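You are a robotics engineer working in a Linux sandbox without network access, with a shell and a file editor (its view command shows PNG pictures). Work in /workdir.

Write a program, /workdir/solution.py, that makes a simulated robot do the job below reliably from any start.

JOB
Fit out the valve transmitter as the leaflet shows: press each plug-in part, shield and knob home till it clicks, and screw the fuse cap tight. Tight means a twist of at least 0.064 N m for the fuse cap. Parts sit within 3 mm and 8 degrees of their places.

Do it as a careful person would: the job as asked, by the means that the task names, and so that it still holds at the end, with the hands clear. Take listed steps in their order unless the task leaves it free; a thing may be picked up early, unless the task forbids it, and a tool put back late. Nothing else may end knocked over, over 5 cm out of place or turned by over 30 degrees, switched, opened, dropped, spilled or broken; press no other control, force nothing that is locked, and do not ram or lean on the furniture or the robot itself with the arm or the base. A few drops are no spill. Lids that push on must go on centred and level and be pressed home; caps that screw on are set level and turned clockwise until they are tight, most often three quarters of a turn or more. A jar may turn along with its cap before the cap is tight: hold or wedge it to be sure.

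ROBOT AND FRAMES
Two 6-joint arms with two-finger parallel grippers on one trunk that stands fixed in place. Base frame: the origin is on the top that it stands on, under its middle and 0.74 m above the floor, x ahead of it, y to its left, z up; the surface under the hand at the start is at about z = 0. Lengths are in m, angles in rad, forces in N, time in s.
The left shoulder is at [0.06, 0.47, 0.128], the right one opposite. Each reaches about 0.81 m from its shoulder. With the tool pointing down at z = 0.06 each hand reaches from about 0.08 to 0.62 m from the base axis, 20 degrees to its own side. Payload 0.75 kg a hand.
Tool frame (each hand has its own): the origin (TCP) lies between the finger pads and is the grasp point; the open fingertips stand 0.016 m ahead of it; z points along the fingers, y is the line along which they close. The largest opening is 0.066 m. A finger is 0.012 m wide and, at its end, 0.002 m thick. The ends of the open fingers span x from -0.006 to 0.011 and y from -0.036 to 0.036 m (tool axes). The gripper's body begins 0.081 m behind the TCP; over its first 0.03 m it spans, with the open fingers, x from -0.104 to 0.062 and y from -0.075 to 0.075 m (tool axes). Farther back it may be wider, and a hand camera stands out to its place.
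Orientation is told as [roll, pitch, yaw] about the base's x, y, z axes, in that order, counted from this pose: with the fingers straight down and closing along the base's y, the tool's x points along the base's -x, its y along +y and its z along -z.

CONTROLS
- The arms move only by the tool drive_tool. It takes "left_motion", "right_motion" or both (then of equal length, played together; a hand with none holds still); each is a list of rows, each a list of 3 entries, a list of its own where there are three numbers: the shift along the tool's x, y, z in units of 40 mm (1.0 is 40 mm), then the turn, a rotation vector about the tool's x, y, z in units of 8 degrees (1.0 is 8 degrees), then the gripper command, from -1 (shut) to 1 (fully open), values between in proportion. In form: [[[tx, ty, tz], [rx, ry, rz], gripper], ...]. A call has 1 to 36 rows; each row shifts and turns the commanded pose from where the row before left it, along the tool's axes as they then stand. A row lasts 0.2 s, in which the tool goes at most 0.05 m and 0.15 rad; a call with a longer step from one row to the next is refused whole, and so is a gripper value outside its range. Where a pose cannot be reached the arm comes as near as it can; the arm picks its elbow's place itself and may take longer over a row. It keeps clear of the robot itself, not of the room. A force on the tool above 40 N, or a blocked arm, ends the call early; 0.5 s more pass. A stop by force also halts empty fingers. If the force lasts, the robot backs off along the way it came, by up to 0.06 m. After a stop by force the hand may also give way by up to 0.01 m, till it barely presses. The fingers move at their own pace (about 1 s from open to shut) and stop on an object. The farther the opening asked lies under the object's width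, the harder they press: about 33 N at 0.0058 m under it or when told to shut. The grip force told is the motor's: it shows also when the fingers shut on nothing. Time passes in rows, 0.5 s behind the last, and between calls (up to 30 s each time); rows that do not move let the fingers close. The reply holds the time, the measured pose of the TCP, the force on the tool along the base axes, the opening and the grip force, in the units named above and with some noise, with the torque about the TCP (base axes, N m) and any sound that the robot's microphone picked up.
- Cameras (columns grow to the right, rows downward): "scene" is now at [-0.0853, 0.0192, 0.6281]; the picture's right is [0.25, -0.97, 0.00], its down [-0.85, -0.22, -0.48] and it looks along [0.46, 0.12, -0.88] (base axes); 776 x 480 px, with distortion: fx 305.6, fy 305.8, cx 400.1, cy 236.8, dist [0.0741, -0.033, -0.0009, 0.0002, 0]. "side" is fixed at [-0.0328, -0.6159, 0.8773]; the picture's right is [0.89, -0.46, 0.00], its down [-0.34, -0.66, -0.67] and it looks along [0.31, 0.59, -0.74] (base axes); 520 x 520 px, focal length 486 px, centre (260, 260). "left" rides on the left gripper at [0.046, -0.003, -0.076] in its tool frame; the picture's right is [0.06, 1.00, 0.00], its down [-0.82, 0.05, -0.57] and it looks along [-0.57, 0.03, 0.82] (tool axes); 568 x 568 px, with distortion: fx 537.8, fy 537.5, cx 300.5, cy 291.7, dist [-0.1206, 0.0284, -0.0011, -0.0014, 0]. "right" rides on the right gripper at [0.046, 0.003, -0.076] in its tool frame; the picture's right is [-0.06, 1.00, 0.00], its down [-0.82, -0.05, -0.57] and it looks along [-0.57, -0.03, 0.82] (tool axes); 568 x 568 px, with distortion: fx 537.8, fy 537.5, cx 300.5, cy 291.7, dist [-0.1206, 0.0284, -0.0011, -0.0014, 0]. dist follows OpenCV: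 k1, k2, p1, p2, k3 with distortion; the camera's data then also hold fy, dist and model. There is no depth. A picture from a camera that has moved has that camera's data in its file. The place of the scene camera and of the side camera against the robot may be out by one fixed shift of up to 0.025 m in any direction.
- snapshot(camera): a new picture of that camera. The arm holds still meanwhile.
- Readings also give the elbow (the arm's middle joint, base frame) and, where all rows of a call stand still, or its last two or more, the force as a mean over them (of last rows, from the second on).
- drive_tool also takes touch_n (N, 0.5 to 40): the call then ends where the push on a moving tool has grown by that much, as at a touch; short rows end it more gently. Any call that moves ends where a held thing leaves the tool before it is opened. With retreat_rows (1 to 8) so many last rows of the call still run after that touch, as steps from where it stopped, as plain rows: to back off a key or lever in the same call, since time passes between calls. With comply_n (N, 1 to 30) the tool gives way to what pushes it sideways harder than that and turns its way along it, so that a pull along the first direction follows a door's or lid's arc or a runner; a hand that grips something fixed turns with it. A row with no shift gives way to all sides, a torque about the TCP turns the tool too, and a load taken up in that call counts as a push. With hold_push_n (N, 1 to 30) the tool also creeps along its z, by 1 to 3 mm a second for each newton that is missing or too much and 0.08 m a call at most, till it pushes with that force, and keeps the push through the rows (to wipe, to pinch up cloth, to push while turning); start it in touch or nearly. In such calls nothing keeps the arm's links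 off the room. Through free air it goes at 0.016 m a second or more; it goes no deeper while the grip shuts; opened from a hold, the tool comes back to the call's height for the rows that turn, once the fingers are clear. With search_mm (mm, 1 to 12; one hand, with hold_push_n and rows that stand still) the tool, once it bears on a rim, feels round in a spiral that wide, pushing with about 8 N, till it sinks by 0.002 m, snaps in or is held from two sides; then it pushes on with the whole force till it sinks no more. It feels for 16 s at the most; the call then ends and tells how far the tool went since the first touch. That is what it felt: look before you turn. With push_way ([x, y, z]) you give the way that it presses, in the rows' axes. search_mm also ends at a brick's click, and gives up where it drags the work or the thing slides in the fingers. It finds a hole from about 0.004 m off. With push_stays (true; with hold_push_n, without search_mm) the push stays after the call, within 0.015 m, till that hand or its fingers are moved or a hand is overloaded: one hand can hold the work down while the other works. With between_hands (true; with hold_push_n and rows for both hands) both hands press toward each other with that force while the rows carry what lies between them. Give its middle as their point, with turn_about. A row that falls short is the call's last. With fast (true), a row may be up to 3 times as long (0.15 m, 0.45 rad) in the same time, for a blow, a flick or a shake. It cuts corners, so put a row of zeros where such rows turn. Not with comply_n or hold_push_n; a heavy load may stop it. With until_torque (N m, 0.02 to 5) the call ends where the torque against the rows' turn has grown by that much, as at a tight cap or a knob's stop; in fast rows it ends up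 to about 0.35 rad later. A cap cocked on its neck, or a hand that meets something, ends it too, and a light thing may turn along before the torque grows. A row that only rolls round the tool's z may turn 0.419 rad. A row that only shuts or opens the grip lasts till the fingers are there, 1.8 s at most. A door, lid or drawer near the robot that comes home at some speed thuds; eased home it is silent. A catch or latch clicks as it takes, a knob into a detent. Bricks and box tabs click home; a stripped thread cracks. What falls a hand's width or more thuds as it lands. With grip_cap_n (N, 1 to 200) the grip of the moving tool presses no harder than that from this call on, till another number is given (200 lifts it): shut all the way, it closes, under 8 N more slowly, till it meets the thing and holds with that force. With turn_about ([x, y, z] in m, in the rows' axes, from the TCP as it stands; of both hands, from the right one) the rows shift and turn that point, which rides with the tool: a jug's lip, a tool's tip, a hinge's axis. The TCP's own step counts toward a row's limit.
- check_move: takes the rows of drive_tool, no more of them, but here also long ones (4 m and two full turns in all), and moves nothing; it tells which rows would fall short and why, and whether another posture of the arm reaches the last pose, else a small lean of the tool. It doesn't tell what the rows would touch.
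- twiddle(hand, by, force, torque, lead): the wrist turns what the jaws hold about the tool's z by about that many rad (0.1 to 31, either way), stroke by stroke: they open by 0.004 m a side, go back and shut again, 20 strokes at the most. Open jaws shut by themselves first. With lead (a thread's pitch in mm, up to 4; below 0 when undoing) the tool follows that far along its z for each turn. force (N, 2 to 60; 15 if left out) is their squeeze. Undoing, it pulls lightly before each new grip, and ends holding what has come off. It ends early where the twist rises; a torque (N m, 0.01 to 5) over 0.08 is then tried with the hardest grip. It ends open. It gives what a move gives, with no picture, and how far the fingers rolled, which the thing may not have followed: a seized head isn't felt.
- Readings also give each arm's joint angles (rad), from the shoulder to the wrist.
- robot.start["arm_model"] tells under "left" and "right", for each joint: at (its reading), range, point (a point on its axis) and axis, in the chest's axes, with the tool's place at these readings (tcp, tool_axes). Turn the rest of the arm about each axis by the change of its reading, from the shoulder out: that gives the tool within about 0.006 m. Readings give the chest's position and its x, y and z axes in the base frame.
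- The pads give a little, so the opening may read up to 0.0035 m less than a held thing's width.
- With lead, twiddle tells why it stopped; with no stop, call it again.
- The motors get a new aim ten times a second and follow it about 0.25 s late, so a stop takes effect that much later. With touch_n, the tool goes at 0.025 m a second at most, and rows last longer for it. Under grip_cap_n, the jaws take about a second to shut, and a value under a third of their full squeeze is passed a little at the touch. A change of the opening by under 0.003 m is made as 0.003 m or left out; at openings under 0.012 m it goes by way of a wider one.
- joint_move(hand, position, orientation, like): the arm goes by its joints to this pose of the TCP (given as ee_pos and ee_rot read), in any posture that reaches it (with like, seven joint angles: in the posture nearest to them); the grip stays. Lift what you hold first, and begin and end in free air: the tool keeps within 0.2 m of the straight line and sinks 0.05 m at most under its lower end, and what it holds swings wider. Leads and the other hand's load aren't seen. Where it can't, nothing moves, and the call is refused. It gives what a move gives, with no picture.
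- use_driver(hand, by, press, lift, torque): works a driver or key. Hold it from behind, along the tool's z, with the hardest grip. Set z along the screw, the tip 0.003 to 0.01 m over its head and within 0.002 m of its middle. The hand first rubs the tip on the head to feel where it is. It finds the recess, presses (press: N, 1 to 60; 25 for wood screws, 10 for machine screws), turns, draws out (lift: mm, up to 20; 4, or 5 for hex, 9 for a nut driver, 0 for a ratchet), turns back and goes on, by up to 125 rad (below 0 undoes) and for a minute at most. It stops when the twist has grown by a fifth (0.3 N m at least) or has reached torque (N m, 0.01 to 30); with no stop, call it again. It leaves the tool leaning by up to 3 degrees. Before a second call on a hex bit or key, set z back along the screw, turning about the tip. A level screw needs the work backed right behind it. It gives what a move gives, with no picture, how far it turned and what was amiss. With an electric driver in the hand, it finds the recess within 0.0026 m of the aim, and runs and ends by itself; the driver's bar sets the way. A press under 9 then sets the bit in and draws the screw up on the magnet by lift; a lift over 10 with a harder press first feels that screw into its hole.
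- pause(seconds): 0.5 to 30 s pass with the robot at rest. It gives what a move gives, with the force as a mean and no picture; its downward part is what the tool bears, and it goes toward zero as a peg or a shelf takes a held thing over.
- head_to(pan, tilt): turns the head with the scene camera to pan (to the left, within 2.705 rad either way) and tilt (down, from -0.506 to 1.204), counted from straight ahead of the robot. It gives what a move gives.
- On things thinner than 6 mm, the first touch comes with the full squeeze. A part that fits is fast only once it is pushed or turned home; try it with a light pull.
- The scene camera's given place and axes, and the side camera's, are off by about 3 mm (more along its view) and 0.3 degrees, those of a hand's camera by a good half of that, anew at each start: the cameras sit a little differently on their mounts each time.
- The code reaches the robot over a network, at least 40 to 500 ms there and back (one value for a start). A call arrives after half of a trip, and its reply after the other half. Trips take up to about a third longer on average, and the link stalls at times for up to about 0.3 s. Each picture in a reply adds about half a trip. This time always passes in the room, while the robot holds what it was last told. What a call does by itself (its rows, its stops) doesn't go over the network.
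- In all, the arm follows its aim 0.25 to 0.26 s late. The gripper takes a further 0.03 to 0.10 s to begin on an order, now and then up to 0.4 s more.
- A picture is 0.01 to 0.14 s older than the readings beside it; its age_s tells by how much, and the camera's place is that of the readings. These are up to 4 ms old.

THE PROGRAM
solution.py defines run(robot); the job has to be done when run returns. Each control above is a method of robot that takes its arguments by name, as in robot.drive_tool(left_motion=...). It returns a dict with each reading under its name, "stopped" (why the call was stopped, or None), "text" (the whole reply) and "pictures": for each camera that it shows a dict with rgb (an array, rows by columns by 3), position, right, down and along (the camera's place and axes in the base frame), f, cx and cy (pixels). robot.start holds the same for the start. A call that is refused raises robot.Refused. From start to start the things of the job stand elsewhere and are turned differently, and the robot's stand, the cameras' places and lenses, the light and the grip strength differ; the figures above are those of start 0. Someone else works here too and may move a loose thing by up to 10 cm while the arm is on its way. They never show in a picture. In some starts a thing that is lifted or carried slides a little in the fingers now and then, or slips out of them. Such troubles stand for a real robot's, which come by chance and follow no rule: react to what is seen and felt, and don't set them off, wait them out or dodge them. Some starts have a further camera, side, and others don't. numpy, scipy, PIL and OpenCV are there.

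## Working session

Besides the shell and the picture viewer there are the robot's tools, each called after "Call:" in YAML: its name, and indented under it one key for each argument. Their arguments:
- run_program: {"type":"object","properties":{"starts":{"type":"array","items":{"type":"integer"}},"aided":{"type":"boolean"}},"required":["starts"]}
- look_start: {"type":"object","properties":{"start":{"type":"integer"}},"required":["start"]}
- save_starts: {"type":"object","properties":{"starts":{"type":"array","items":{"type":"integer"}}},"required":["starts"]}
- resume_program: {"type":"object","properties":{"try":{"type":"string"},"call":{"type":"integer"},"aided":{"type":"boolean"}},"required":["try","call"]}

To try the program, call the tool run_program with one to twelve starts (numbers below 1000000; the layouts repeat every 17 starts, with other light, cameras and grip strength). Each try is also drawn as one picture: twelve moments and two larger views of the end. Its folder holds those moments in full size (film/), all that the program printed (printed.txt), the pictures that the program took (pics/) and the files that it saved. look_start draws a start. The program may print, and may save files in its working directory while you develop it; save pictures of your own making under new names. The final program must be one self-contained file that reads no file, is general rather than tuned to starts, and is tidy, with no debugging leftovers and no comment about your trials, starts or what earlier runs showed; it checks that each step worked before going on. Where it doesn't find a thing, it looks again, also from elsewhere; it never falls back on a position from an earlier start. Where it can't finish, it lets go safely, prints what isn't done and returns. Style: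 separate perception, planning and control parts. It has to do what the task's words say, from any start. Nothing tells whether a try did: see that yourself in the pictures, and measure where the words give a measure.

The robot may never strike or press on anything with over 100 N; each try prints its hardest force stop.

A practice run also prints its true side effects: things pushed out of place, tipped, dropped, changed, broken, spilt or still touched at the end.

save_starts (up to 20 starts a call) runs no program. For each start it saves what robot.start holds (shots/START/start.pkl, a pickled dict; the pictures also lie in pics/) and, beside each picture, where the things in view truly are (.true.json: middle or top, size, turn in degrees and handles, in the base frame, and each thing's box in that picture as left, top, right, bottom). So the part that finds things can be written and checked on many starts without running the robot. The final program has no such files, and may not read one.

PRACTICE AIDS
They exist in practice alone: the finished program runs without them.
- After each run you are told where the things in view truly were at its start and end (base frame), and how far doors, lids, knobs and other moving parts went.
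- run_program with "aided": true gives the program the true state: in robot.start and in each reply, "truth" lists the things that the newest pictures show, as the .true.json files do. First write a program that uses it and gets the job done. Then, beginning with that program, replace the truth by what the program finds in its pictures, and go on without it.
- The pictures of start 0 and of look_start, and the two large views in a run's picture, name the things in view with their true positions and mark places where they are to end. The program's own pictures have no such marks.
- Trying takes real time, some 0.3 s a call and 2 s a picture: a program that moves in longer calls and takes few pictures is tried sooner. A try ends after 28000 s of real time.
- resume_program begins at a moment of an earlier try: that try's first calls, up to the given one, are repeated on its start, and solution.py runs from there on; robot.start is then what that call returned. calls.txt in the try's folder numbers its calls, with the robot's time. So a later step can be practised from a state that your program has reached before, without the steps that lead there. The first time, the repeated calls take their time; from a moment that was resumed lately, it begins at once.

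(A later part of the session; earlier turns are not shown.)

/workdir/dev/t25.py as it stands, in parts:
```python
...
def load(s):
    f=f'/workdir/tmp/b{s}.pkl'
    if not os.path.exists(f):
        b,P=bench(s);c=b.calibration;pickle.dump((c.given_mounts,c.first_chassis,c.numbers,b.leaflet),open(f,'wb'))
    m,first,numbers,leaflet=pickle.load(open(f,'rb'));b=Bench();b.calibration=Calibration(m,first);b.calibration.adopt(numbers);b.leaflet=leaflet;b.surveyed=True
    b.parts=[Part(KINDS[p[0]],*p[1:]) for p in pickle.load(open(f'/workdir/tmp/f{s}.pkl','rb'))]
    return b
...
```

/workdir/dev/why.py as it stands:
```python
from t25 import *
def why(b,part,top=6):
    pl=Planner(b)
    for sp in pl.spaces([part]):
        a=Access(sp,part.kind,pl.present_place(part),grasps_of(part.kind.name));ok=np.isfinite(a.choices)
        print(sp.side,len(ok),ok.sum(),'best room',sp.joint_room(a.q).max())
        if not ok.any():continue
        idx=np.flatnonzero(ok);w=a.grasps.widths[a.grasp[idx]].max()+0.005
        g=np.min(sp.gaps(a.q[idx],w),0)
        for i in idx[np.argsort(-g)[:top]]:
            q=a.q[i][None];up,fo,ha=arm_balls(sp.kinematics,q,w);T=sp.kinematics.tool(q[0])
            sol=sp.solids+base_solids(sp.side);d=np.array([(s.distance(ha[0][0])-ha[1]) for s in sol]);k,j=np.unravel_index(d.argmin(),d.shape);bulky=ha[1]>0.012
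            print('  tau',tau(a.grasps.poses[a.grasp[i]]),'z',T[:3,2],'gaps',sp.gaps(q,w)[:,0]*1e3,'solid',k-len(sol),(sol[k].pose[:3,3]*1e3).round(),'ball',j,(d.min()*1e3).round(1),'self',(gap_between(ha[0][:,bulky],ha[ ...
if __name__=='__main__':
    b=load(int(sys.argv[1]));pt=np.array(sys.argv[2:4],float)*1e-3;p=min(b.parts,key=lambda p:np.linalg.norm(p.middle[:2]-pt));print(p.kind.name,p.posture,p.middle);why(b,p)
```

```bash
cd /workdir && cat src/p_routes.py
```

```text
# ======================================================================
# Planning: which part to move, with which hand, and where to
# ======================================================================

PARKED = {"left": np.array([0.0, -0.35, 1.55, 0, 1.7, 0]), "right": np.array([-0.3, -0.35, 1.55, 0, 1.7, 0])}
MOVE_COST = 7.0
AWKWARD, TOO_AWKWARD = 9.0, 14.0
NUDGE_LENGTH, MOST_NUDGES = 0.028, 4
STANDS_ALONE = ("shield", "cooler", "fuse cap", "knob")


@dataclass
class Move:
    """One part taken up by one arm and put down again; cost is that of its whole way to its seat."""
    part: Part
    side: str
    grasp: np.ndarray
    width: float
    start: Stance
    place: Place
    end: Stance
    cost: float
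    pick_cost: float


@dataclass
class Nudge:
    """One part pushed along the table by the shut fingertips."""
    part: Part
    side: str
    tool: np.ndarray
    run: np.ndarray


class Planner:
    def __init__(self, bench):
        self.bench = bench
        self.open_seats = leaflet_steps()
        self.setbacks = []      # (side, tool pose) pairs at which something went wrong
        self.nudges = Counter()

    def spaces(self, without=(), filled=()):
        """Each arm's free space, leaving out some parts, and as it will be once some seats are filled."""
        calibration = self.bench.calibration
        solids = self.bench.solids(without)
        solids += [solid for seat in filled for solid in part_solids(KINDS[seat.kind], seat.pose(self.bench.chassis))]
        return [FreeSpace(calibration.kinematics[side], calibration.offsets[side], 0.0, solids, PARKED[OTHER_SIDE[side]])
                for side in SIDES]

    def accesses(self, spaces, kind, place):
        return [Access(space, kind, place, grasps_of(kind.name), self.setbacks) for space in spaces]

    def seat_place(self, seat):
        lowest = seat.depth + 0.002 if KINDS[seat.kind].pins or seat.kind == "fuse" else 0.002
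        return Place(seat.pose(self.bench.chassis), "fitted", seat.lift, lowest, seat=seat)

    def present_place(self, part):
        if part.seat:
            return self.seat_place(part.seat)
        return Place(part.pose, part.posture, 0.016 * (part.posture == "racked"), slant=0.55)

    def free_spots(self, part, count=9):
        """Well spread spots on the table with room all round."""
        bench = self.bench
        points = bench.open_table(0.02)
        solids = bench.solids([part]) + STAND_SOLIDS
        room = np.min([solid.distance(points) for solid in solids], axis=0) - (part.kind.height / 2 + part.kind.pins) * MM
        reach = np.min([np.linalg.norm((points - SHOULDER[side])[:, :2], axis=1) for side in SIDES], axis=0)
        merit = np.minimum(room, 0.05) - 0.1 * np.abs(reach - 0.33)
        merit[(room < 0.015) | (reach < 0.2) | (points[:, X] < 0.1) | (np.abs(points[:, Y]) > 0.53)] = -1
        spots = []
        while len(spots) < count and merit.max() > -1:
            spots.append(points[merit.argmax()] * (1, 1, 0))
            merit[np.linalg.norm((points - spots[-1])[:, :2], axis=1) < 0.11] = -1
        return spots

    def resting_places(self, part):
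        """Where a part can be put down to be taken up in another way."""
        kind, bench, places = part.kind, self.bench, []
        for spot in self.free_spots(part):
            places += [Place(shift(*spot) @ spin(Z, turn) @ resting_pose(kind, "lying"), "lying", cost=0.5)
                       for turn in np.arange(12) * 30 * DEG]
            if kind.name in STANDS_ALONE:
                places.append(Place(shift(*spot), "standing", cost=0.5))
        others = [other for other in bench.parts if other is not part]
        for x, y, rim in RACK_HOLES.get(kind.name, ()):
            pose = bench.chassis @ shift(x * MM, y * MM, (RACK_FLOOR + kind.pins) * MM)
            if all(other.solids()[0].distance(pose[:3, 3]) > max(kind.half) * MM + 0.008 for other in others):
                depth = (rim - RACK_FLOOR) * MM
                turns = [0] if kind.is_round else np.arange(0, 360 / len(like_turns(kind)), 15) * DEG
                places += [Place(pose @ spin(Z, turn), "racked", depth, depth + (2 - kind.pins) * MM, 4.0) for turn in turns]
        return places

    def route(self, part, seat, places=(), filled=None):
        """The first move on the best way to a seat, if need be by way of the places; None if there is no way.

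        With `filled`, the seats that will be taken by then, the part only goes to one of the places for now.
        """
        kind, grasps, spaces = part.kind, grasps_of(part.kind.name), self.spaces([part])
        goal = self.seat_place(seat)
        source = self.accesses(spaces, kind, self.present_place(part))
        stops = [self.accesses(spaces if filled is None else self.spaces([part], filled), kind, goal)]
        stops += [self.accesses(spaces, kind, place) for place in places]
        places = [goal, *places]
        for own, final in zip(source, stops[0]):
            own.check(np.isfinite(final.costs) if len(places) == 1 else None)
            final.check(np.isfinite(own.costs) if len(places) == 1 else None)
        taking = np.array([access.costs for access in source]) + grasps.costs + MOVE_COST
        while True:
            at = np.array([[access.costs for access in stop] for stop in stops])
            extra = np.array([place.cost for place in places])
            onward = np.r_[0, np.full(len(places) - 1, np.inf)]
            putting = at + np.where(np.arange(len(places))[:, None, None] == 0, grasps.press_costs, 0)
            for _ in range(3):
                holding = (putting + onward[:, None, None]).min(0)
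                onward[1:] = ((at + grasps.costs + holding).min((1, 2)) + MOVE_COST + extra)[1:]
            ending = putting + onward[:, None, None]
            first = taking + ending[(filled is not None):].min(0, initial=np.inf)
            if not np.isfinite(first.min()):
                return None
            arm, grasp = np.unravel_index(first.argmin(), first.shape)
            legs = [((filled is not None) + ending[(filled is not None):, arm, grasp].argmin(), arm, grasp)]
            used = [stops[legs[0][0]][arm]]
            while legs[-1][0] != 0 and len(legs) < 5:
                stop = legs[-1][0]
                next_arm, next_grasp = np.unravel_index((at[stop] + grasps.costs + ending.min(0)).argmin(), first.shape)
                legs.append((ending[:, next_arm, next_grasp].argmin(), next_arm, next_grasp))
                used += [stops[stop][next_arm], stops[legs[-1][0]][next_arm]]
            unchecked = [access for access in used if not access.checked]
            if not unchecked:
                return Move(part, SIDES[arm], grasps.poses[grasp], grasps.widths[grasp], source[arm].stance(grasp),
                            places[legs[0][0]], used[0].stance(grasp), first.min(), taking[arm, grasp] - MOVE_COST)
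            for access in set(unchecked):
                access.check()

    def redirect(self, move, grasp, places):
        """The move as it has to be if the part is really held in this grasp, to the best of the places; or None."""
        grasps = Grasps(grasp[None], np.array([move.width]), np.zeros(1), np.zeros(1))
        space = self.spaces([move.part])[SIDES.index(move.side)]
        options = [(Access(space, move.part.kind, place, grasps, self.setbacks), place) for place in places]
        for access, _ in options:
            access.check()
        options = [(access, place) for access, place in options if np.isfinite(access.costs[0])]
        if not options:
            return None
        access, place = min(options, key=lambda option: option[0].costs[0] + option[1].cost)
        return replace(move, grasp=grasp, place=place, end=access.stance(0))

    def way_to_table(self, move, grasp):
        """As redirect, to anywhere on the table, and from as little above it as will do."""
        places = [place for place in self.resting_places(move.part) if place.posture != "racked"]
        raised = ([replace(place, pose=shift(z=drop) @ place.pose, slant=0.3) for place in places]
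                  for drop in (0, 0.004, 0.01, 0.02))
        return next(filter(None, (self.redirect(move, grasp, choice) for choice in raised)), None)

    def pick_cost(self, part, without=(), filled=()):
        """How awkward it is at best to take a part up."""
        accesses = self.accesses(self.spaces([part, *without], filled), part.kind, self.present_place(part))
        for access in accesses:
            access.check()
        return min((access.costs + access.grasps.costs).min() for access in accesses)

    def pressing(self, part):
        """The side and the tool pose for pressing on top of a part; None if neither arm gets there."""
        presses = presses_of(part.kind)
        accesses = [Access(space, part.kind, Place(part.pose, part.posture), presses) for space in self.spaces([part])]
        for access in accesses:
            access.check()
        costs = np.array([access.costs + presses.costs for access in accesses])
        arm, press = np.unravel_index(costs.argmin(), costs.shape)
        if not np.isfinite(costs.min()):
            return None
        return SIDES[arm], accesses[arm].stance(press).pose @ presses.poses[press]

    def seats_for(self, part):
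        """The open seats at which a part is to be tried next."""
        seats = [seat for seat in self.open_seats if seat.kind == part.kind.name]
        if part.kind.name not in PAIRED:
            return seats[:1]
        return [seat for seat in seats if part.misfits[seat] == min(part.misfits[other] for other in seats)]

    def put_aside(self, part):
        """A move that takes a part to somewhere from where it can be fitted when its turn comes."""
        turn = [seat.kind for seat in self.open_seats].index(part.kind.name)
        return self.route(part, self.open_seats[turn], self.resting_places(part), self.open_seats[:turn])

    def nudge(self, part):
        """A way to push a part into the open; None if there is none."""
        self.nudges[part.kind.name] += 1
        if part.posture == "racked" or self.nudges[part.kind.name] > MOST_NUDGES:
            return None
        runs = NUDGE_LENGTH * spin(Z, np.arange(16) * np.pi / 8)[:, :3, X]
        balls, solids = part_balls(part.kind, part.pose), self.bench.solids([part]) + STAND_SOLIDS
        now, soon, then = (gap_to_solids(balls[:, :3] + share * runs[:, None], balls[:, 3], solids, np.ones(16))
                           for share in (0, 0.3, 1))
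        for choice in [index for index in np.argsort(-soon - then) if soon[index] > now[index] - 0.001][:7]:
            run, (tools, costs), options = runs[choice], touches_of(part, unit(runs[choice])), []
            for before, after in zip(self.spaces(), self.spaces([part])):
                gaps = np.full(len(tools), 0.004)
                for space, step in ((before, 0 * run), (after, run), (before, 0.03 * UP), (after, run + 0.03 * UP)):
                    left = np.flatnonzero(gaps > LEAST_GAP)
                    q = space.kinematics.joints(shift(*step) @ tools[left])
                    gaps[left] = np.min([gaps[left], space.clearance(q, 0.0), space.joint_room(q) / 12], axis=0)
                options += [(costs[index] - 400 * gaps[index], before.side, index) for index in np.flatnonzero(gaps > LEAST_GAP)]
            if options:
                _, side, index = min(options)
                return Nudge(part, side, tools[index], run)
        return None

    def make_room(self, part):
        """A move that takes away a neighbour which keeps the hand from a part, or else a nudge of the part itself."""
        others = [other for other in self.bench.loose_parts() if other is not part]
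        others.sort(key=lambda other: other.solids()[0].distance(part.middle))
        count = next((count for count in range(4) if self.pick_cost(part, others[:count]) < TOO_AWKWARD), None)
        if count == 0:
            return None
        return next(filter(None, map(self.put_aside, others[:count or 0][::-1])), None) or self.nudge(part)

    def rescue(self, move):
        """A move that takes a part away before the given move would shut it in."""
        for part in self.bench.loose_parts():
            if part is not move.part and np.linalg.norm((part.middle - move.end.pose[:3, 3])[:2]) < 0.2:
                later = self.pick_cost(part, [move.part], [move.place.seat])
                if later > AWKWARD and self.pick_cost(part) < later - 3:
                    rescue = self.put_aside(part)
                    if rescue:
                        return rescue
        return None

    def next_move(self):
        """The next move towards the leaflet's first open step; None if there is none."""
        for part in self.bench.loose_parts():
            if part.seat:
                return self.put_aside(part)
        parts = [part for part in self.bench.loose_parts() if part.kind.name == self.open_seats[0].kind]
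        pairs = [(part, self.seats_for(part)[0]) for part in parts]
        moves = [self.route(part, seat) for part, seat in pairs]
        if min((move.cost for move in moves if move), default=np.inf) > 2 * MOVE_COST + AWKWARD:
            moves = [self.route(part, seat, self.resting_places(part)) for part, seat in pairs]
        move = min(filter(None, moves), key=lambda candidate: candidate.cost, default=None)
        if move is None or move.pick_cost > TOO_AWKWARD:
            return next(filter(None, map(self.make_room, parts)), move)
        return move.place.seat and self.rescue(move) or move
```

```bash
cd /workdir && cat src/m_paths.py src/o_grasps.py
```

```text
# ======================================================================
# Planning: free space and paths
# ======================================================================

FAR = 0.04
TRAVEL_CLEARANCE = 0.012
JOINT_WEIGHT = np.array([1.6, 1.6, 1.3, 0.8, 0.8, 0.6])
NO_LOAD = np.zeros((0, 4))


def arm_balls(kinematics, q, opening, load=NO_LOAD):
    """Centres (..., n, 3) and radii (n) of the balls on the upper arm, the forearm and the hand."""
    hand = np.concatenate([GRIPPER_BALLS, finger_balls(opening), load])
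    groups = zip(kinematics.links(q), (UPPER_ARM_BALLS, FOREARM_BALLS, hand))
    return [(move_points(pose, balls[:, :3]), balls[:, 3]) for pose, balls in groups]


def gap_between(centres, radii, other_centres, other_radii):
    squares = (centres ** 2).sum(-1)[..., :, None] + (other_centres ** 2).sum(-1)[..., None, :]
    apart = np.sqrt(np.maximum(squares - 2 * centres @ np.swapaxes(other_centres, -1, -2), 0))
    return (apart - radii[:, None] - other_radii).min((-1, -2), initial=FAR + 0.02)


def gap_to_solids(centres, radii, solids, gap):
    """Narrows the gaps found so far, up to FAR, by those between each set of balls (m, n, 3) and the solids."""
    gap = np.minimum(gap, FAR)
    low, high = (centres - radii[:, None]).min(1), (centres + radii[:, None]).max(1)
    for solid in solids:
        middle = solid.pose[:3, 3]
        apart = np.maximum(low - middle - solid.extent, middle - solid.extent - high).max(1)
        near = (apart < gap) & (gap > -0.006)
        if near.any():
            gap[near] = np.minimum(gap[near], (solid.distance(centres[near]) - radii).min(1))
    return gap


class FreeSpace:
    """What one arm has to keep clear of at present."""

    def __init__(self, kinematics, offsets, table_height, solids, other_q):
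        side = kinematics.side
        self.side, self.kinematics, self.table_height = side, kinematics, table_height
        self.offsets, (self.low, self.high) = offsets, JOINT_RANGE[side] + offsets
        self.solids = solids + base_solids(OTHER_SIDE[side]) + POLE_SOLIDS
        groups = arm_balls(NOMINAL[OTHER_SIDE[side]], other_q, FULL_OPENING)
        centres, radii = (np.concatenate(column) for column in zip(*groups))
        self.other_arm = centres[radii > 0.012], radii[radii > 0.012] + 0.03

    def joint_room(self, q):
        """How far the joint nearest to its limit is from it; negative where q is out of range."""
        return np.nan_to_num(np.minimum(q - self.low, self.high - q).min(-1), nan=-1.0)

    def guard_gap(self, q):
        """How far the fingers are, by the robot's own reckoning, from where it does not let them go."""
        gaps, folded = np.full(len(q), FAR), np.flatnonzero(q[:, 2] > 1.7)
        tools = NOMINAL[self.side].tool(q[folded] - self.offsets)
        near = np.linalg.norm(tools[:, :2, 3] - SHOULDER[self.side][:2], axis=1) < 0.22
        centres = move_points(tools[near], GUARDED_BALLS[:, :3])
        gaps[folded[near]] = gap_to_solids(centres, GUARDED_BALLS[:, 3], guard_solids(self.side), gaps[folded[near]])
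        return gaps

    def clearance(self, q, opening, load=NO_LOAD):
        """The least gap, up to FAR, at each of the postures q (m, 6); negative where one is not usable."""
        return self.gaps(q, opening, load).min(0)

    def gaps(self, q, opening, load=NO_LOAD):
        """As clearance, with the gap between the table and the fingertips or their load told apart."""
        gaps = np.full((2, len(q)), -1.0)
        usable = np.flatnonzero(self.joint_room(q) > 0)
        for start in range(0, len(usable), 400):
            chunk = usable[start:start + 400]
            gaps[:, chunk] = self._gaps(q[chunk], opening, load)
        return gaps

    def _gaps(self, q, opening, load):
        upper, fore, hand = arm_balls(self.kinematics, q, opening, load)
        heights = hand[0][..., Z] - hand[1] - self.table_height
        own = len(GRIPPER_BALLS)
        gap = np.min([heights[:, :own].min(1), (fore[0][..., Z] - fore[1]).min(1) - self.table_height, self.guard_gap(q)], 0)
        for balls, solids in ((hand, self.solids + base_solids(self.side)), (fore, self.solids), (upper, self.solids)):
            gap = gap_to_solids(*balls, solids, gap)
        clear = gap > -0.002
        bulky = hand[1] > 0.012
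        upper, fore = (upper[0][clear], upper[1]), (fore[0][clear], fore[1])
        body = hand[0][clear][:, bulky], hand[1][bulky]
        sticking_out = hand[0][clear, :own - 3], hand[1][:own - 3]
        gap[clear] = np.min([gap[clear], gap_between(*body, *upper) - 0.015, gap_between(*sticking_out, *fore) + 0.025,
                             gap_between(*body, *self.other_arm), gap_between(*fore, *self.other_arm)], axis=0)
        return gap, heights[:, own:].min(1)


def joint_distance(a, b):
    return np.linalg.norm((a - b) * JOINT_WEIGHT, axis=-1)


def joint_line(start, end, step=0.03):
    return np.linspace(start, end, int(joint_distance(start, end) / step) + 2)


def straight_line(kinematics, start, end, step=0.004):
    """Postures that take the tool straight from one pose to another."""
    change = to_vector(inverse(start) @ end)
    count = int(max(np.linalg.norm(change[:3]), 0.1 * np.linalg.norm(change[3:])) / step) + 2
    return kinematics.joints(np.array([blend(start, end, share) for share in np.linspace(0, 1, count)]))


class PathFinder:
    """Finds a way between two postures, as a list of corners in joint space."""

    def __init__(self, space, start, goal, opening, load):
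        self.space, self.opening, self.load = space, opening, load
        self.ends = np.array([start, goal])
        self.end_gaps = space.clearance(self.ends, opening, load)
        self.random = np.random.default_rng(0)

    def is_free(self, a, b):
        line = joint_line(a, b)
        from_ends = joint_distance(line[:, None], self.ends)
        needed = np.minimum(TRAVEL_CLEARANCE, (self.end_gaps - 0.001 + 0.03 * from_ends).min(1))
        return (self.space.clearance(line, self.opening, self.load) >= needed).all()

    def raised(self, q):
        """Postures with the tool straight above where it is at q."""
        kinematics = self.space.kinematics
        above = kinematics.joints(shift(z=np.array([0.03, 0.07, 0.12])) @ kinematics.tool(q))
        return [q] + [p for p in above if self.space.joint_room(p) > 0 and self.is_free(q, p)]

    def find(self):
        start, goal = self.ends
        if self.is_free(start, goal):
            return [start, goal]
        trees = [[[end, p] for p in self.raised(end)] for end in (start, goal)]
        for a, b in sorted(itertools.product(*trees), key=lambda pair: sum(joint_distance(*w) for w in pair)):
            if self.is_free(a[-1], b[-1]):
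                return self.shortened(a + b[::-1])
        for round_number in range(600):
            low = np.maximum(self.ends.min(0) - 0.3 - round_number / 200, self.space.low)
            high = np.minimum(self.ends.max(0) + 0.3 + round_number / 200, self.space.high)
            sample = self.random.uniform(low, high)
            if self.space.clearance(sample[None], self.opening, self.load)[0] < TRAVEL_CLEARANCE:
                continue
            ways = [self.extend(tree, sample) for tree in trees]
            if all(ways):
                return self.shortened(ways[0] + ways[1][::-1])
        return None

    def extend(self, tree, sample):
        for way in sorted(tree, key=lambda w: joint_distance(w[-1], sample))[:3]:
            if self.is_free(way[-1], sample):
                tree.append(way + [sample])
                return tree[-1]
        return None

    def shortened(self, corners):
        for _ in range(2):
            dense = [q for a, b in zip(corners, corners[1:]) for q in joint_line(a, b, 0.4)[:-1]] + [corners[-1]]
            corners, i = [dense[0]], 0
            while i < len(dense) - 1:
                i = next((j for j in range(len(dense) - 1, i + 1, -1) if self.is_free(dense[i], dense[j])), i + 1)
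                corners.append(dense[i])
            corners.reverse()
        return corners


# ======================================================================
# Planning: how to hold a part
# ======================================================================

FINGER_CORNERS = np.array([(x, 0, z) for z, least, most, _ in FINGER for x in (least, most)])
LEAST_GAP = 0.0008
LEAST_RISE = 0.036


def pad_points(step=0.001, border=0.0015):
    """Points on the part of a finger's face that can be relied on to hold."""
    heights = np.arange(FINGER[0, 0] - border, -0.012, -step)
    least, most = (np.interp(-heights, -FINGER[:, 0], FINGER[:, column]) for column in (1, 2))
    return np.array([(x, 0, z) for z, a, b in zip(heights, least, most) for x in np.arange(a + border, b - border, step)])


PAD = pad_points()


@dataclass
class Grasps:
    """Ways to hold a kind of part: tool poses in its frame, the width held and how badly each one holds."""
    poses: np.ndarray
    widths: np.ndarray
    costs: np.ndarray
    press_costs: np.ndarray     # how badly it suits pressing the part home


def hold_costs(kind, across, poses):
    """How badly the pads hold in each tool pose, and how far they are off the axis; across is the half width there."""
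    bottom, top, _ = HOLDS[kind.name]
    pads = move_points(poses, PAD) / MM
    touch = (np.abs(pads[..., X]) < (1.0 if kind.is_round else across - 1)) & (pads[..., Z] > bottom) & (pads[..., Z] < top)
    count = touch.sum(1) + 1e-9
    centre = (pads * touch[..., None]).sum(1) / count[:, None]
    lever = (np.linalg.norm(pads - centre[:, None], axis=2) * touch).sum(1) / count
    costs = 6 / np.clip(lever, 0.1, 4.5) + 0.02 * np.abs(centre[:, Z] - 0.6 * kind.height)
    return np.where(lever > 1.2, costs, np.inf), np.abs(centre[:, X])


@functools.cache
def grasps_of(name):
    """For each tilt of the tool and each height on the part, the best hold, and the best that spares a table under it."""
    kind, rows = KINDS[name], []
    heights = np.arange(-12, kind.height + 14, max(2.5, kind.height / 10))
    x, z = np.meshgrid(np.arange(-18, 18.1), heights)
    for way, width in enumerate(HOLDS[name][2][:1 if kind.half[X] == kind.half[Y] else 2]):
        for tilt in np.arange(-145, 146, 5) * DEG:
            poses = shift(x.ravel() * MM, 0, z.ravel() * MM) @ spin(Y, tilt) @ FINGERS_DOWN
            costs, off_axis = hold_costs(kind, kind.half[way], poses)
            for ledge in part_solids(kind, np.eye(4))[1:]:
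                costs[ledge.distance(move_points(poses, FINGER_CORNERS + (0, width / 2 * MM, 0))).min(1) < 0.004] = np.inf
            merits = (costs + 0.25 * off_axis).reshape(x.shape)
            beyond = (-np.sign(tilt + 1e-9) * move_points(poses, FINGER_CORNERS)[..., X] / MM).max(1)
            sparing = np.where(beyond.reshape(x.shape) < kind.half[way] - 1.5, merits, np.inf)
            chosen = {row * x.shape[1] + table[row].argmin() for table in (merits, sparing)
                      for row in range(len(heights)) if table[row].min() < 5.5}
            rows += [(spin(Z, way * np.pi / 2) @ poses[i], width * MM, costs[i] + 0.1 * off_axis[i],
                      0.15 * off_axis[i] + 0.3 * (tilt / (60 * DEG)) ** 2) for i in sorted(chosen)]
    return Grasps(*(np.array(column) for column in zip(*rows)))


def fingertip_poses():
    """Tool poses, tilted by various amounts, with the lowest edge of the fingertips at the origin; and the tilts."""
    tilts = np.arange(-50, 51, 10) * DEG
    poses = spin(Y, tilts) @ FINGERS_DOWN
    tips = np.array([(0, 0, FINGER[0, 0]), (FINGER[0, 2], 0, FINGER[0, 0])])
    touching = np.where(tilts[:, None] == 0, tips.mean(0), tips[move_points(poses, tips)[..., Z].argmin(1)])
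    return poses @ shift(*-touching.T), tilts


def presses_of(kind):
    """Ways to set the fingertips on top of a part in its seat."""
    height, opening = PRESSES[kind.name]
    poses, tilts = fingertip_poses()
    return Grasps(shift(z=height * MM) @ poses, np.full(len(tilts), opening * MM), 2 * tilts ** 2, 2 * tilts ** 2)


def touches_of(part, way):
    """Tool poses with the shut fingertips beside a part, to push it along a level direction; and how badly each suits."""
    heights = np.array([0.4, 0.55, 0.7, 0.8, 0.9])
    rays = part.middle * np.c_[np.ones((5, 2)), 2 * heights][:, None] - np.arange(0, 0.08, 0.0005)[:, None] * way
    apart = np.min([solid.distance(rays) for solid in part.solids()], axis=0)
    spots = np.concatenate([rays[range(5), (apart > gap).argmax(1)] for gap in (0.0035, 0.005, 0.008)])
    turns = spin(Z, np.arctan2(way[Y], way[X]) + np.arange(12) * np.pi / 6)
    frames = shift(*spots.T)[:, None, None] @ turns[:, None] @ spin(X, np.arange(-30, 31, 15) * DEG)
    tools = (frames[..., None, :, :] @ fingertip_poses()[0]).reshape(-1, 4, 4)
    return tools, np.repeat(np.tile(4 * heights, 3), len(tools) // 15) + tools[:, Z, Z] - np.abs(tools[:, :3, Y] @ way)


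def like_turns(kind, finely=False):
    """The turns about its axis that leave a part looking the same."""
    count = (48 if finely else 24) if kind.is_round else 4 if kind.half[X] == kind.half[Y] else 2
    return spin(Z, np.arange(count) * 2 * np.pi / count)


@dataclass(eq=False)
class Place:
    """Somewhere that a part is, or may be put."""
    pose: np.ndarray
    posture: str
    lift: float = 0.0           # how far the part has to rise to be free
    lowest: float = -1.0        # the least height on the part that the fingers may reach down to
    cost: float = 0.0
    slant: float = 0.1          # how far from level the fingers may close
    seat: Seat = None


@dataclass
class Stance:
    """An arm at a part: the part's pose, turned about its axis to suit, and how to come and go."""
    pose: np.ndarray
    opening: float
    rise: float
    way: np.ndarray     # the shift for each unit of height: straight up, unless that leads too near the arm's foot

    def raised(self, tool, height=None):
        return shift(*self.way * (self.rise if height is None else height)) @ tool


class Access:
    """For each grasp, what it costs one arm to be at a part in some place; hopeful until `check` is called."""

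    def __init__(self, space, kind, place, grasps, setbacks=()):
        self.space, self.grasps, self.checked = space, grasps, False
        self.turned = place.pose @ like_turns(kind, place.posture == "lying")
        closing, pointing = (grasps.poses[:, :3, axis] @ self.turned[:, Z, :3].T for axis in (Y, Z))
        corners = move_points(grasps.poses, FINGER_CORNERS)
        usable = (np.abs(closing) < place.slant) & (pointing < 0.05) & (corners[..., Z].min(1) > place.lowest)[:, None]
        self.grasp, self.turn = np.nonzero(usable)
        tools = self.turned[self.turn] @ grasps.poses[self.grasp]
        top = max(solid.pose[Z, 3] + solid.extent[Z] for solid in part_solids(kind, place.pose))
        tips = move_points(tools, FINGER_CORNERS[:6])[..., Z].min(1, initial=np.inf)
        self.rises = np.maximum(top - tips + 0.012, max(place.lift + 0.016, LEAST_RISE))
        outward, level = (tools[:, :3, 3] - SHOULDER[space.side]) * (1, 1, 0), unit(np.cross(tools[:, :3, Y], UP))
        lean = np.clip((0.17 - np.linalg.norm(outward, axis=1)) / 0.05, 0, 0.8) * (level * unit(outward)).sum(1)
        self.ways = UP + lean[:, None] * level
        self.q = space.kinematics.joints(tools)
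        above = space.kinematics.joints(shift(*self.ways.T * self.rises) @ tools)
        room = np.minimum(space.joint_room(self.q), space.joint_room(above))
        if lean.any():
            room = np.minimum(room, 12 * np.minimum(space.guard_gap(above), space.guard_gap((self.q + above) / 2)))
        q = np.nan_to_num(self.q, nan=1.0)
        costs = 0.1 / np.maximum(room, 1e-3) + 8 * closing[usable] ** 2 + 0.15 * q[:, 3] ** 2 + 0.03 * q[:, 5] ** 2
        costs += 0.3 / np.maximum(q[:, 2] - 0.2, 0.05) ** 2
        for side, tool in setbacks:
            unlike = np.linalg.norm((tools - tool)[:, :3] * (3, 3, 3, 25), axis=(1, 2))
            costs += 5 * (side == space.side) * np.exp(-unlike ** 2)
        self.choices = np.where(room > 0.025, costs, np.inf)
        self.openings = np.zeros(len(costs))
        self.costs = self.least(self.choices + 0.6)

    def least(self, choices):
        costs = np.full(len(self.grasps.costs), np.inf)
        np.minimum.at(costs, self.grasp, choices)
        return costs

    def check(self, wanted=None):
        """Takes in how near the hand comes to other things; grasps that are not wanted are given up."""
        left = np.isfinite(self.choices) & (True if wanted is None else wanted[self.grasp])
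        tightness = np.full(len(left), np.inf)
        widths = self.grasps.widths[self.grasp]
        for width, (spare, penalty) in itertools.product(np.unique(widths), ((0.016, 0), (0.008, 1), (0.005, 3))):
            index = np.flatnonzero(left & (widths == width))
            gap, tip_gap = self.space.gaps(self.q[index], width + spare)
            cost = np.where((gap > LEAST_GAP) & (tip_gap > LEAST_GAP), penalty + 0.008 / np.maximum(gap, 1e-4), np.inf)
            self.openings[index[cost < tightness[index]]] = width + spare
            tightness[index] = np.minimum(tightness[index], cost)
            left[index] = (cost > penalty + 2.5) & (gap > -0.006) & (tip_gap > -0.003)
        self.choices = self.choices + tightness
        self.costs, self.checked = self.least(self.choices), True

    def stance(self, grasp):
        best = np.where(self.grasp == grasp, self.choices, np.inf).argmin()
        return Stance(self.turned[self.turn[best]], self.openings[best], self.rises[best], self.ways[best])
```

```bash
cd /workdir/dev && export OMP_NUM_THREADS=1 OPENBLAS_NUM_THREADS=1 && python why.py 5 20 346; cat ../src/b_robot.py
```

```text
cooler standing [0.018 0.345 0.009]
left 19704 18 best room 0.491003377325094
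  tau 50 z [-0.544  0.542 -0.64 ] gaps [-12.264  -1.183] solid -34 [138. 216.  18.] ball 20 -34.1 self [45.] q [-1.28  0.21  2.48 -0.39  1.29 -0.22]
  tau 50 z [-0.544  0.542 -0.64 ] gaps [-14.761  -3.679] solid -34 [138. 216.  18.] ball 20 -35.1 self [45.] q [-1.28  0.21  2.48 -0.39  1.28 -0.21]
  tau 50 z [-0.544  0.542 -0.64 ] gaps [-17.258  -6.176] solid -34 [138. 216.  18.] ball 20 -35.8 self [45.] q [-1.28  0.22  2.49 -0.39  1.27 -0.21]
  tau 50 z [-0.544  0.542 -0.64 ] gaps [-19.758  -8.676] solid -34 [138. 216.  18.] ball 20 -36.8 self [45.] q [-1.28  0.23  2.49 -0.39  1.26 -0.21]
  tau 50 z [-0.544  0.542 -0.64 ] gaps [-22.258 -11.176] solid -34 [138. 216.  18.] ball 20 -37.5 self [45.] q [-1.28  0.24  2.49 -0.39  1.25 -0.2 ]
  tau 50 z [-0.544  0.542 -0.64 ] gaps [-24.758 -13.676] solid -34 [138. 216.  18.] ball 20 -37.7 self [45.] q [-1.28  0.25  2.49 -0.4   1.24 -0.2 ]
right 19704 0 best room -1.0


# ======================================================================
# The robot: kinematics and outline
# ======================================================================

SIDES = ("left", "right")
OTHER_SIDE = {"left": "right", "right": "left"}
SHOULDER = {"left": np.array([0.06, 0.47, 0.128]), "right": np.array([0.06, -0.47, 0.128])}
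JOINT_SIGN = {"left": np.array([-1.0, 1, 1, -1, 1, -1]), "right": np.ones(6)}
ELBOW = (0.05955, 0.0, 0.3)
FOREARM = 0.3
HAND = 0.1997
FULL_OPENING = 0.066
FINGERS_DOWN = np.diag([-1.0, 1.0, -1.0, 1.0])
# The wrist is only ever bent one way, so that no path crosses its straight posture.
JOINT_RANGE = {
    "left": np.array([(-1.335, -1.3, 0.3, -3.0, 0.25, -3.0), (1.1, 1.18, 2.95, 3.0, 2.17, 3.0)]),
    "right": np.array([(-1.1, -1.3, 0.3, -3.0, 0.25, -3.0), (1.335, 1.18, 2.95, 3.0, 2.17, 3.0)])}


class Kinematics:
    """An arm's links; `seating` is how its base is shifted and tilted from where it should be."""

    def __init__(self, side, seating=np.eye(4)):
        self.side = side
        self.base = shift(*SHOULDER[side]) @ seating

    def links(self, q):
        """Poses of the upper arm, the forearm and the tool at joint angles q (..., 6)."""
        upper = self.base @ spin(Z, q[..., 0]) @ spin(Y, q[..., 1])
        fore = upper @ shift(*ELBOW) @ spin(Y, q[..., 2] - np.pi / 2)
        wrist = fore @ shift(x=FOREARM) @ spin(X, q[..., 3]) @ spin(Y, q[..., 4]) @ spin(X, q[..., 5])
        return upper, fore, wrist @ shift(x=HAND) @ spin(Y, np.pi / 2)

    def tool(self, q):
        return self.links(q)[2]

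    def joints(self, tool):
        """Joint angles for tool poses; nan where the wrist is out of reach."""
        tool = inverse(self.base) @ tool
        wrist = tool[..., :3, 3] - HAND * tool[..., :3, Z]
        out = np.hypot(wrist[..., X], wrist[..., Y])
        span = np.hypot(out, wrist[..., Z])
        upper, slant = np.hypot(ELBOW[X], ELBOW[Z]), np.arctan2(ELBOW[X], ELBOW[Z])
        with np.errstate(invalid="ignore", divide="ignore"):
            at_shoulder = np.arccos((upper ** 2 + span ** 2 - FOREARM ** 2) / (2 * upper * span))
            at_elbow = np.arccos((upper ** 2 + FOREARM ** 2 - span ** 2) / (2 * upper * FOREARM))
            waist = np.arctan2(wrist[..., Y], wrist[..., X])
            shoulder = np.pi / 2 - np.arctan2(wrist[..., Z], out) - at_shoulder - slant
            elbow = np.pi - at_elbow + slant
            rest = inverse(spin(Z, waist) @ spin(Y, shoulder + elbow - np.pi / 2)) @ tool @ spin(Y, -np.pi / 2)
            return np.stack([waist, shoulder, elbow, np.arctan2(rest[..., 1, 0], -rest[..., 2, 0]),
                             np.arccos(np.clip(rest[..., 0, 0], -1, 1)),
                             np.arctan2(rest[..., 0, 1], rest[..., 0, 2])], -1)

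    def axes(self, q):
        """Direction of each joint's axis, and a point on it."""
        upper, fore, tool = self.links(q)
        wrist = (fore @ shift(x=FOREARM))[:3, 3]
        pitch = (fore @ spin(X, q[3]))[:3, Y]
        axes = np.array([self.base[:3, Z], upper[:3, Y], fore[:3, Y], fore[:3, X], pitch, tool[:3, Z]])
        return axes, np.array([upper[:3, 3], upper[:3, 3], fore[:3, 3], wrist, wrist, wrist])

    def jacobian(self, q, point):
        """Shift of a point on the tool, and the tool's turn, per radian of each joint."""
        axes, origins = self.axes(q)
        return np.c_[np.cross(axes, point - origins), axes].T

    def gravity_torque(self, q):
        upper, fore, tool = self.links(q)
        axes, origins = self.axes(q)
        links = ((0.79, upper @ (0.02, 0, 0.2, 1), 2), (0.85, fore @ (0.2, 0, 0, 1), 3),
                 (0.75, tool @ (-0.008, 0, -0.105, 1), 6))
        torque = np.zeros(6)
        for mass, centre, carriers in links:
            moments = np.cross(centre[:3] - origins, -9.81 * mass * UP)
            torque[:carriers] += (moments * axes).sum(1)[:carriers]
        return torque


NOMINAL = {side: Kinematics(side) for side in SIDES}


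def ball_row(start, end, count, radius):
    return np.c_[np.linspace(start, end, count), np.full(count, radius)]


# A finger's cross-sections in the tool frame (mm): z, least x, most x, thickness.
FINGER = np.array([(16, -6, 11, 2), (12, -6, 11.5, 3.8), (8, -6, 12, 5.5), (4, -6.5, 12.5, 7.3), (0, -7, 13, 9),
                   (-5, -9.5, 14, 11), (-11, -12, 15, 14), (-20, -17, 17, 18), (-30, -22, 22, 22),
                   (-41, -28, 27, 26), (-55, -30, 30, 27), (-70, -30, 30, 27)]) * MM
# Balls (x, y, z, radius) that cover the links, with the clearance they are to keep.
UPPER_ARM_BALLS = ball_row((0, 0, 0.11), (0, 0, 0.29), 5, 0.052)
FOREARM_BALLS = np.r_[ball_row((0, 0, 0), (0.06, 0, 0), 2, 0.06), ball_row((0.11, 0, 0), (0.3, 0, 0), 6, 0.047)]
GRIPPER_BALLS = np.concatenate([
    ball_row((-0.014, -0.066, -0.087), (-0.014, 0.066, -0.087), 8, 0.019),
    ball_row((0.012, -0.066, -0.087), (0.012, 0.066, -0.087), 8, 0.019),
    ball_row((0.054, 0, -0.085), (0.03, 0, -0.1), 2, 0.02),
    ball_row((-0.093, -0.012, -0.106), (-0.093, 0.012, -0.106), 2, 0.022),
    ball_row((-0.082, 0, -0.124), (-0.05, 0, -0.122), 2, 0.034),
    ball_row((-0.01, 0, -0.12), (0, 0, -0.17), 3, 0.04)])


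def finger_balls(opening):
    rows = []
    for z, least, most, thickness in FINGER:
        radius = thickness / 2
        for sign in (-1, 1):
            y = sign * (opening / 2 + radius)
            ends = (least + radius, y, min(z, 0.015)), (most - radius, y, min(z, 0.015))
            rows.append(ball_row(*ends, 3, radius))
    return np.concatenate(rows)


def base_solids(side):
    """An arm's eight-sided foot plate and its turntable."""
    foot = shift(*SHOULDER[side][:2])
    plate = [Solid.box(foot @ spin(Z, k * np.pi / 4), (-0.1035, 0.1035), (-0.043, 0.043), (0, 0.013)) for k in range(4)]
    return plate + [Solid.post(foot, 0.093, 0, 0.18)]


def guard_solids(side):
    """The room round an arm's foot that the robot itself keeps the fingers out of, however wide they stand."""
    foot = shift(*SHOULDER[side][:2])
    return [Solid(foot @ shift(z=0.057), (0.037, 0.027, 0), padding=0.0745), Solid.post(foot, 0.086, 0.09, 0.17)]


GUARDED_BALLS = np.r_[finger_balls(0), finger_balls(FULL_OPENING)]
POLE_SOLIDS = [Solid.post(shift(), 0.06, 0, 0.05), Solid.post(shift(), 0.04, 0, 0.8)]
STAND_SOLIDS = POLE_SOLIDS + base_solids("left") + base_solids("right")
```

```bash
cd /workdir && grep -E "STEP|TROUBLE|NO MOVE|DRAG|REFASTEN|ADAPT|^search|MOVE|OUTCOME|END" runs/035_start22/out.txt | cut -c1-200 | sed -n 8,30p; python -c "
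import pickle
s=pickle.load(open('shots/5/start.pkl','rb'))
for side in ('left','right'):
  print([ (j['range']) for j in s['arm_model'][side]['joints']] if 'joints' in s['arm_model'][side] else s['arm_model'][side])
"; ls shots/5 shots/5/pics
```

```text
STEP 2 output valve #173 clicks 0
MOVE #173 t=460.4 output valve lying [230.1 479.7  16.3] left tau 120 [ 7.   0.  45.1] -> lying [466.  486.8  18. ] cost 20.526 52.0 52.0 cpu 90
MOVE #195 t=507.7 output valve lying [466.  439.7  18. ] left tau 40 [ 6.   0.  64.2] -> fitted [352.1  57.2  59. ] cost 10.493 52.0 52.0 cpu 104
   OUTCOME home [352.1  57.2  59. ]
STEP 3 cooler #228 clicks 0
MOVE #228 t=571.0 cooler standing [129.5 148.9   9.4] left tau -25 [ 2.  0. 23.] -> fitted [352.1  -8.8 144.5] cost 12.036 41.8 41.8 cpu 115
   OUTCOME home [352.1  -8.8 144.5]
STEP 4 cooler #253 clicks 0
DRAG cooler left [ -0. -25.   0.] [[-19.3  81.4 -54.8]
search [0.  0.3 0. ] 3 {} [('shield', 'lying', 1.23), ('shield', 'lying', 1.14), ('shield', 'lying', 0.84), ('relay', 'lying', 0.81), ('fuse cap', 'standing', 0.85), ('small valve', 'lying', 1.07), ('
MOVE #275 t=664.8 cooler upside down [ 18.9 346.1   8.9] left tau -135 [-8.  0. -2.] -> lying [426.1 390.2  12.9] cost 33.657 30.8 41.8 cpu 126
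search [0.  0.3 0. ] 3 {} [('shield', 'lying', 1.23), ('shield', 'lying', 1.14), ('shield', 'lying', 0.84), ('relay', 'lying', 0.81), ('fuse cap', 'standing', 0.85), ('small valve', 'lying', 1.07), ('
MOVE #287 t=686.2 cooler standing [115.9 329.4   9.3] left tau 25 [ 2.   0.  20.5] -> fitted [352.1  57.2 144.5] cost 11.437 41.8 41.8 cpu 132
MOVE #293 t=706.6 cooler standing [116.1 329.4   9.8] left tau 25 [ 2.   0.  20.5] -> fitted [352.1  57.2 144.5] cost 11.43 41.8 41.8 cpu 137
MOVE #299 t=722.6 cooler standing [116.1 329.2  10.1] left tau 25 [ 2.   0.  20.5] -> fitted [352.1  57.2 144.5] cost 11.428 41.8 41.8 cpu 142
MOVE #305 t=739.1 cooler standing [116.  329.4  10.2] left tau 25 [ 2.   0.  20.5] -> fitted [352.1  57.2 144.5] cost 11.43 41.8 41.8 cpu 148
MOVE #311 t=755.9 cooler standing [116.  329.3  10.3] left tau 25 [ 2.   0.  20.5] -> fitted [352.1  57.2 144.5] cost 11.429 41.8 41.8 cpu 154
MOVE #317 t=772.8 cooler standing [116.  329.3  10.4] left tau 25 [ 2.   0.  20.5] -> fitted [352.1  57.2 144.5] cost 11.427 41.8 41.8 cpu 160
   OUTCOME home [352.1  57.2 144.5]
STEP 5 small valve #342 clicks 0
MOVE #342 t=819.1 small valve lying [ 280.1 -442.7   10.2] right tau -70 [-10.    0.   40.5] -> fitted [290.1  57.2  56.5] cost 14.41 37.0 37.0 cpu 168
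   OUTCOME home [290.1  57.2  56.5]
STEP 6 small valve #372 clicks 0
{'at': [0.88104, 0.17069, 0.0, 1.24198, -0.00052, 1.74079, 0.87912], 'range': [[-3.05433, 3.05433], [-1.81514, 1.22173], [0.0, 0.0], [0.03491, 3.10669], [-3.05433, 3.05433], [-1.8326, 2.19911], [-3.05433, 3.05433]], 'point': [[0.06, 0.47, -0.048], [0.06, 0.47, 0.0], [0.06, 0.47, 0.0], [0.1298, 0.3854, 0.2856], [0.2555, 0.2331, 0.317], [0.3183, 0.1569, 0.3328], [0.3176, 0.1579, 0.228]], 'axis': [[0.0, 0.0, -1.0], [0.7714, 0.6364, 0.0], [0.0, 0.0, 0.0], [0.7714, 0.6364, 0.0], [-0.6284, 0.7618, -0.1574], [0.7713, 0.6365, 0.0006], [0.0072, -0.0096, 0.9999]], 'slides': [False, False, False, False, False, False, False], 'tcp': [0.317, 0.1588, 0.133], 'tool_axes': [[-1.0, 0.001, 0.0064], [0.001, 1.0, 0.0096], [-0.0064, 0.0096, -0.9999]]}
{'at': [0.94562, 0.53756, 0.0, 0.75363, 0.00035, 1.86331, 0.94387], 'range': [[-3.05433, 3.05433], [-1.81514, 1.22173], [0.0, 0.0], [0.03491, 3.10669], [-3.05433, 3.05433], [-1.8326, 2.19911], [-3.05433, 3.05433]], 'point': [[0.06, -0.47, -0.048], [0.06, -0.47, 0.0], [0.06, -0.47, 0.0], [0.1799, -0.304, 0.2272], [0.2924, -0.1481, 0.2824], [0.3486, -0.0702, 0.31], [0.3478, -0.0712, 0.2052]], 'axis': [[0.0, 0.0, 1.0], [-0.8108, 0.5853, 0.0], [0.0, 0.0, 0.0], [-0.8108, 0.5853, 0.0], [0.5626, 0.7794, 0.2758], [-0.8109, 0.5852, 0.0004], [-0.008, -0.0104, -0.9999]], 'slides': [False, False, False, False, False, False, False], 'tcp': [0.3471, -0.0722, 0.1102], 'tool_axes': [[-1.0, -0.0009, 0.0072], [-0.001, 0.9999, -0.0103], [-0.0072, -0.0104, -0.9999]]}
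shots/5:
pics
start.pkl

shots/5/pics:
000_left.json
000_left.png
000_left.true.json
000_right.json
000_right.png
000_right.true.json
000_scene.json
000_scene.png
000_scene.true.json
000_side.json
000_side.png
000_side.true.json
```

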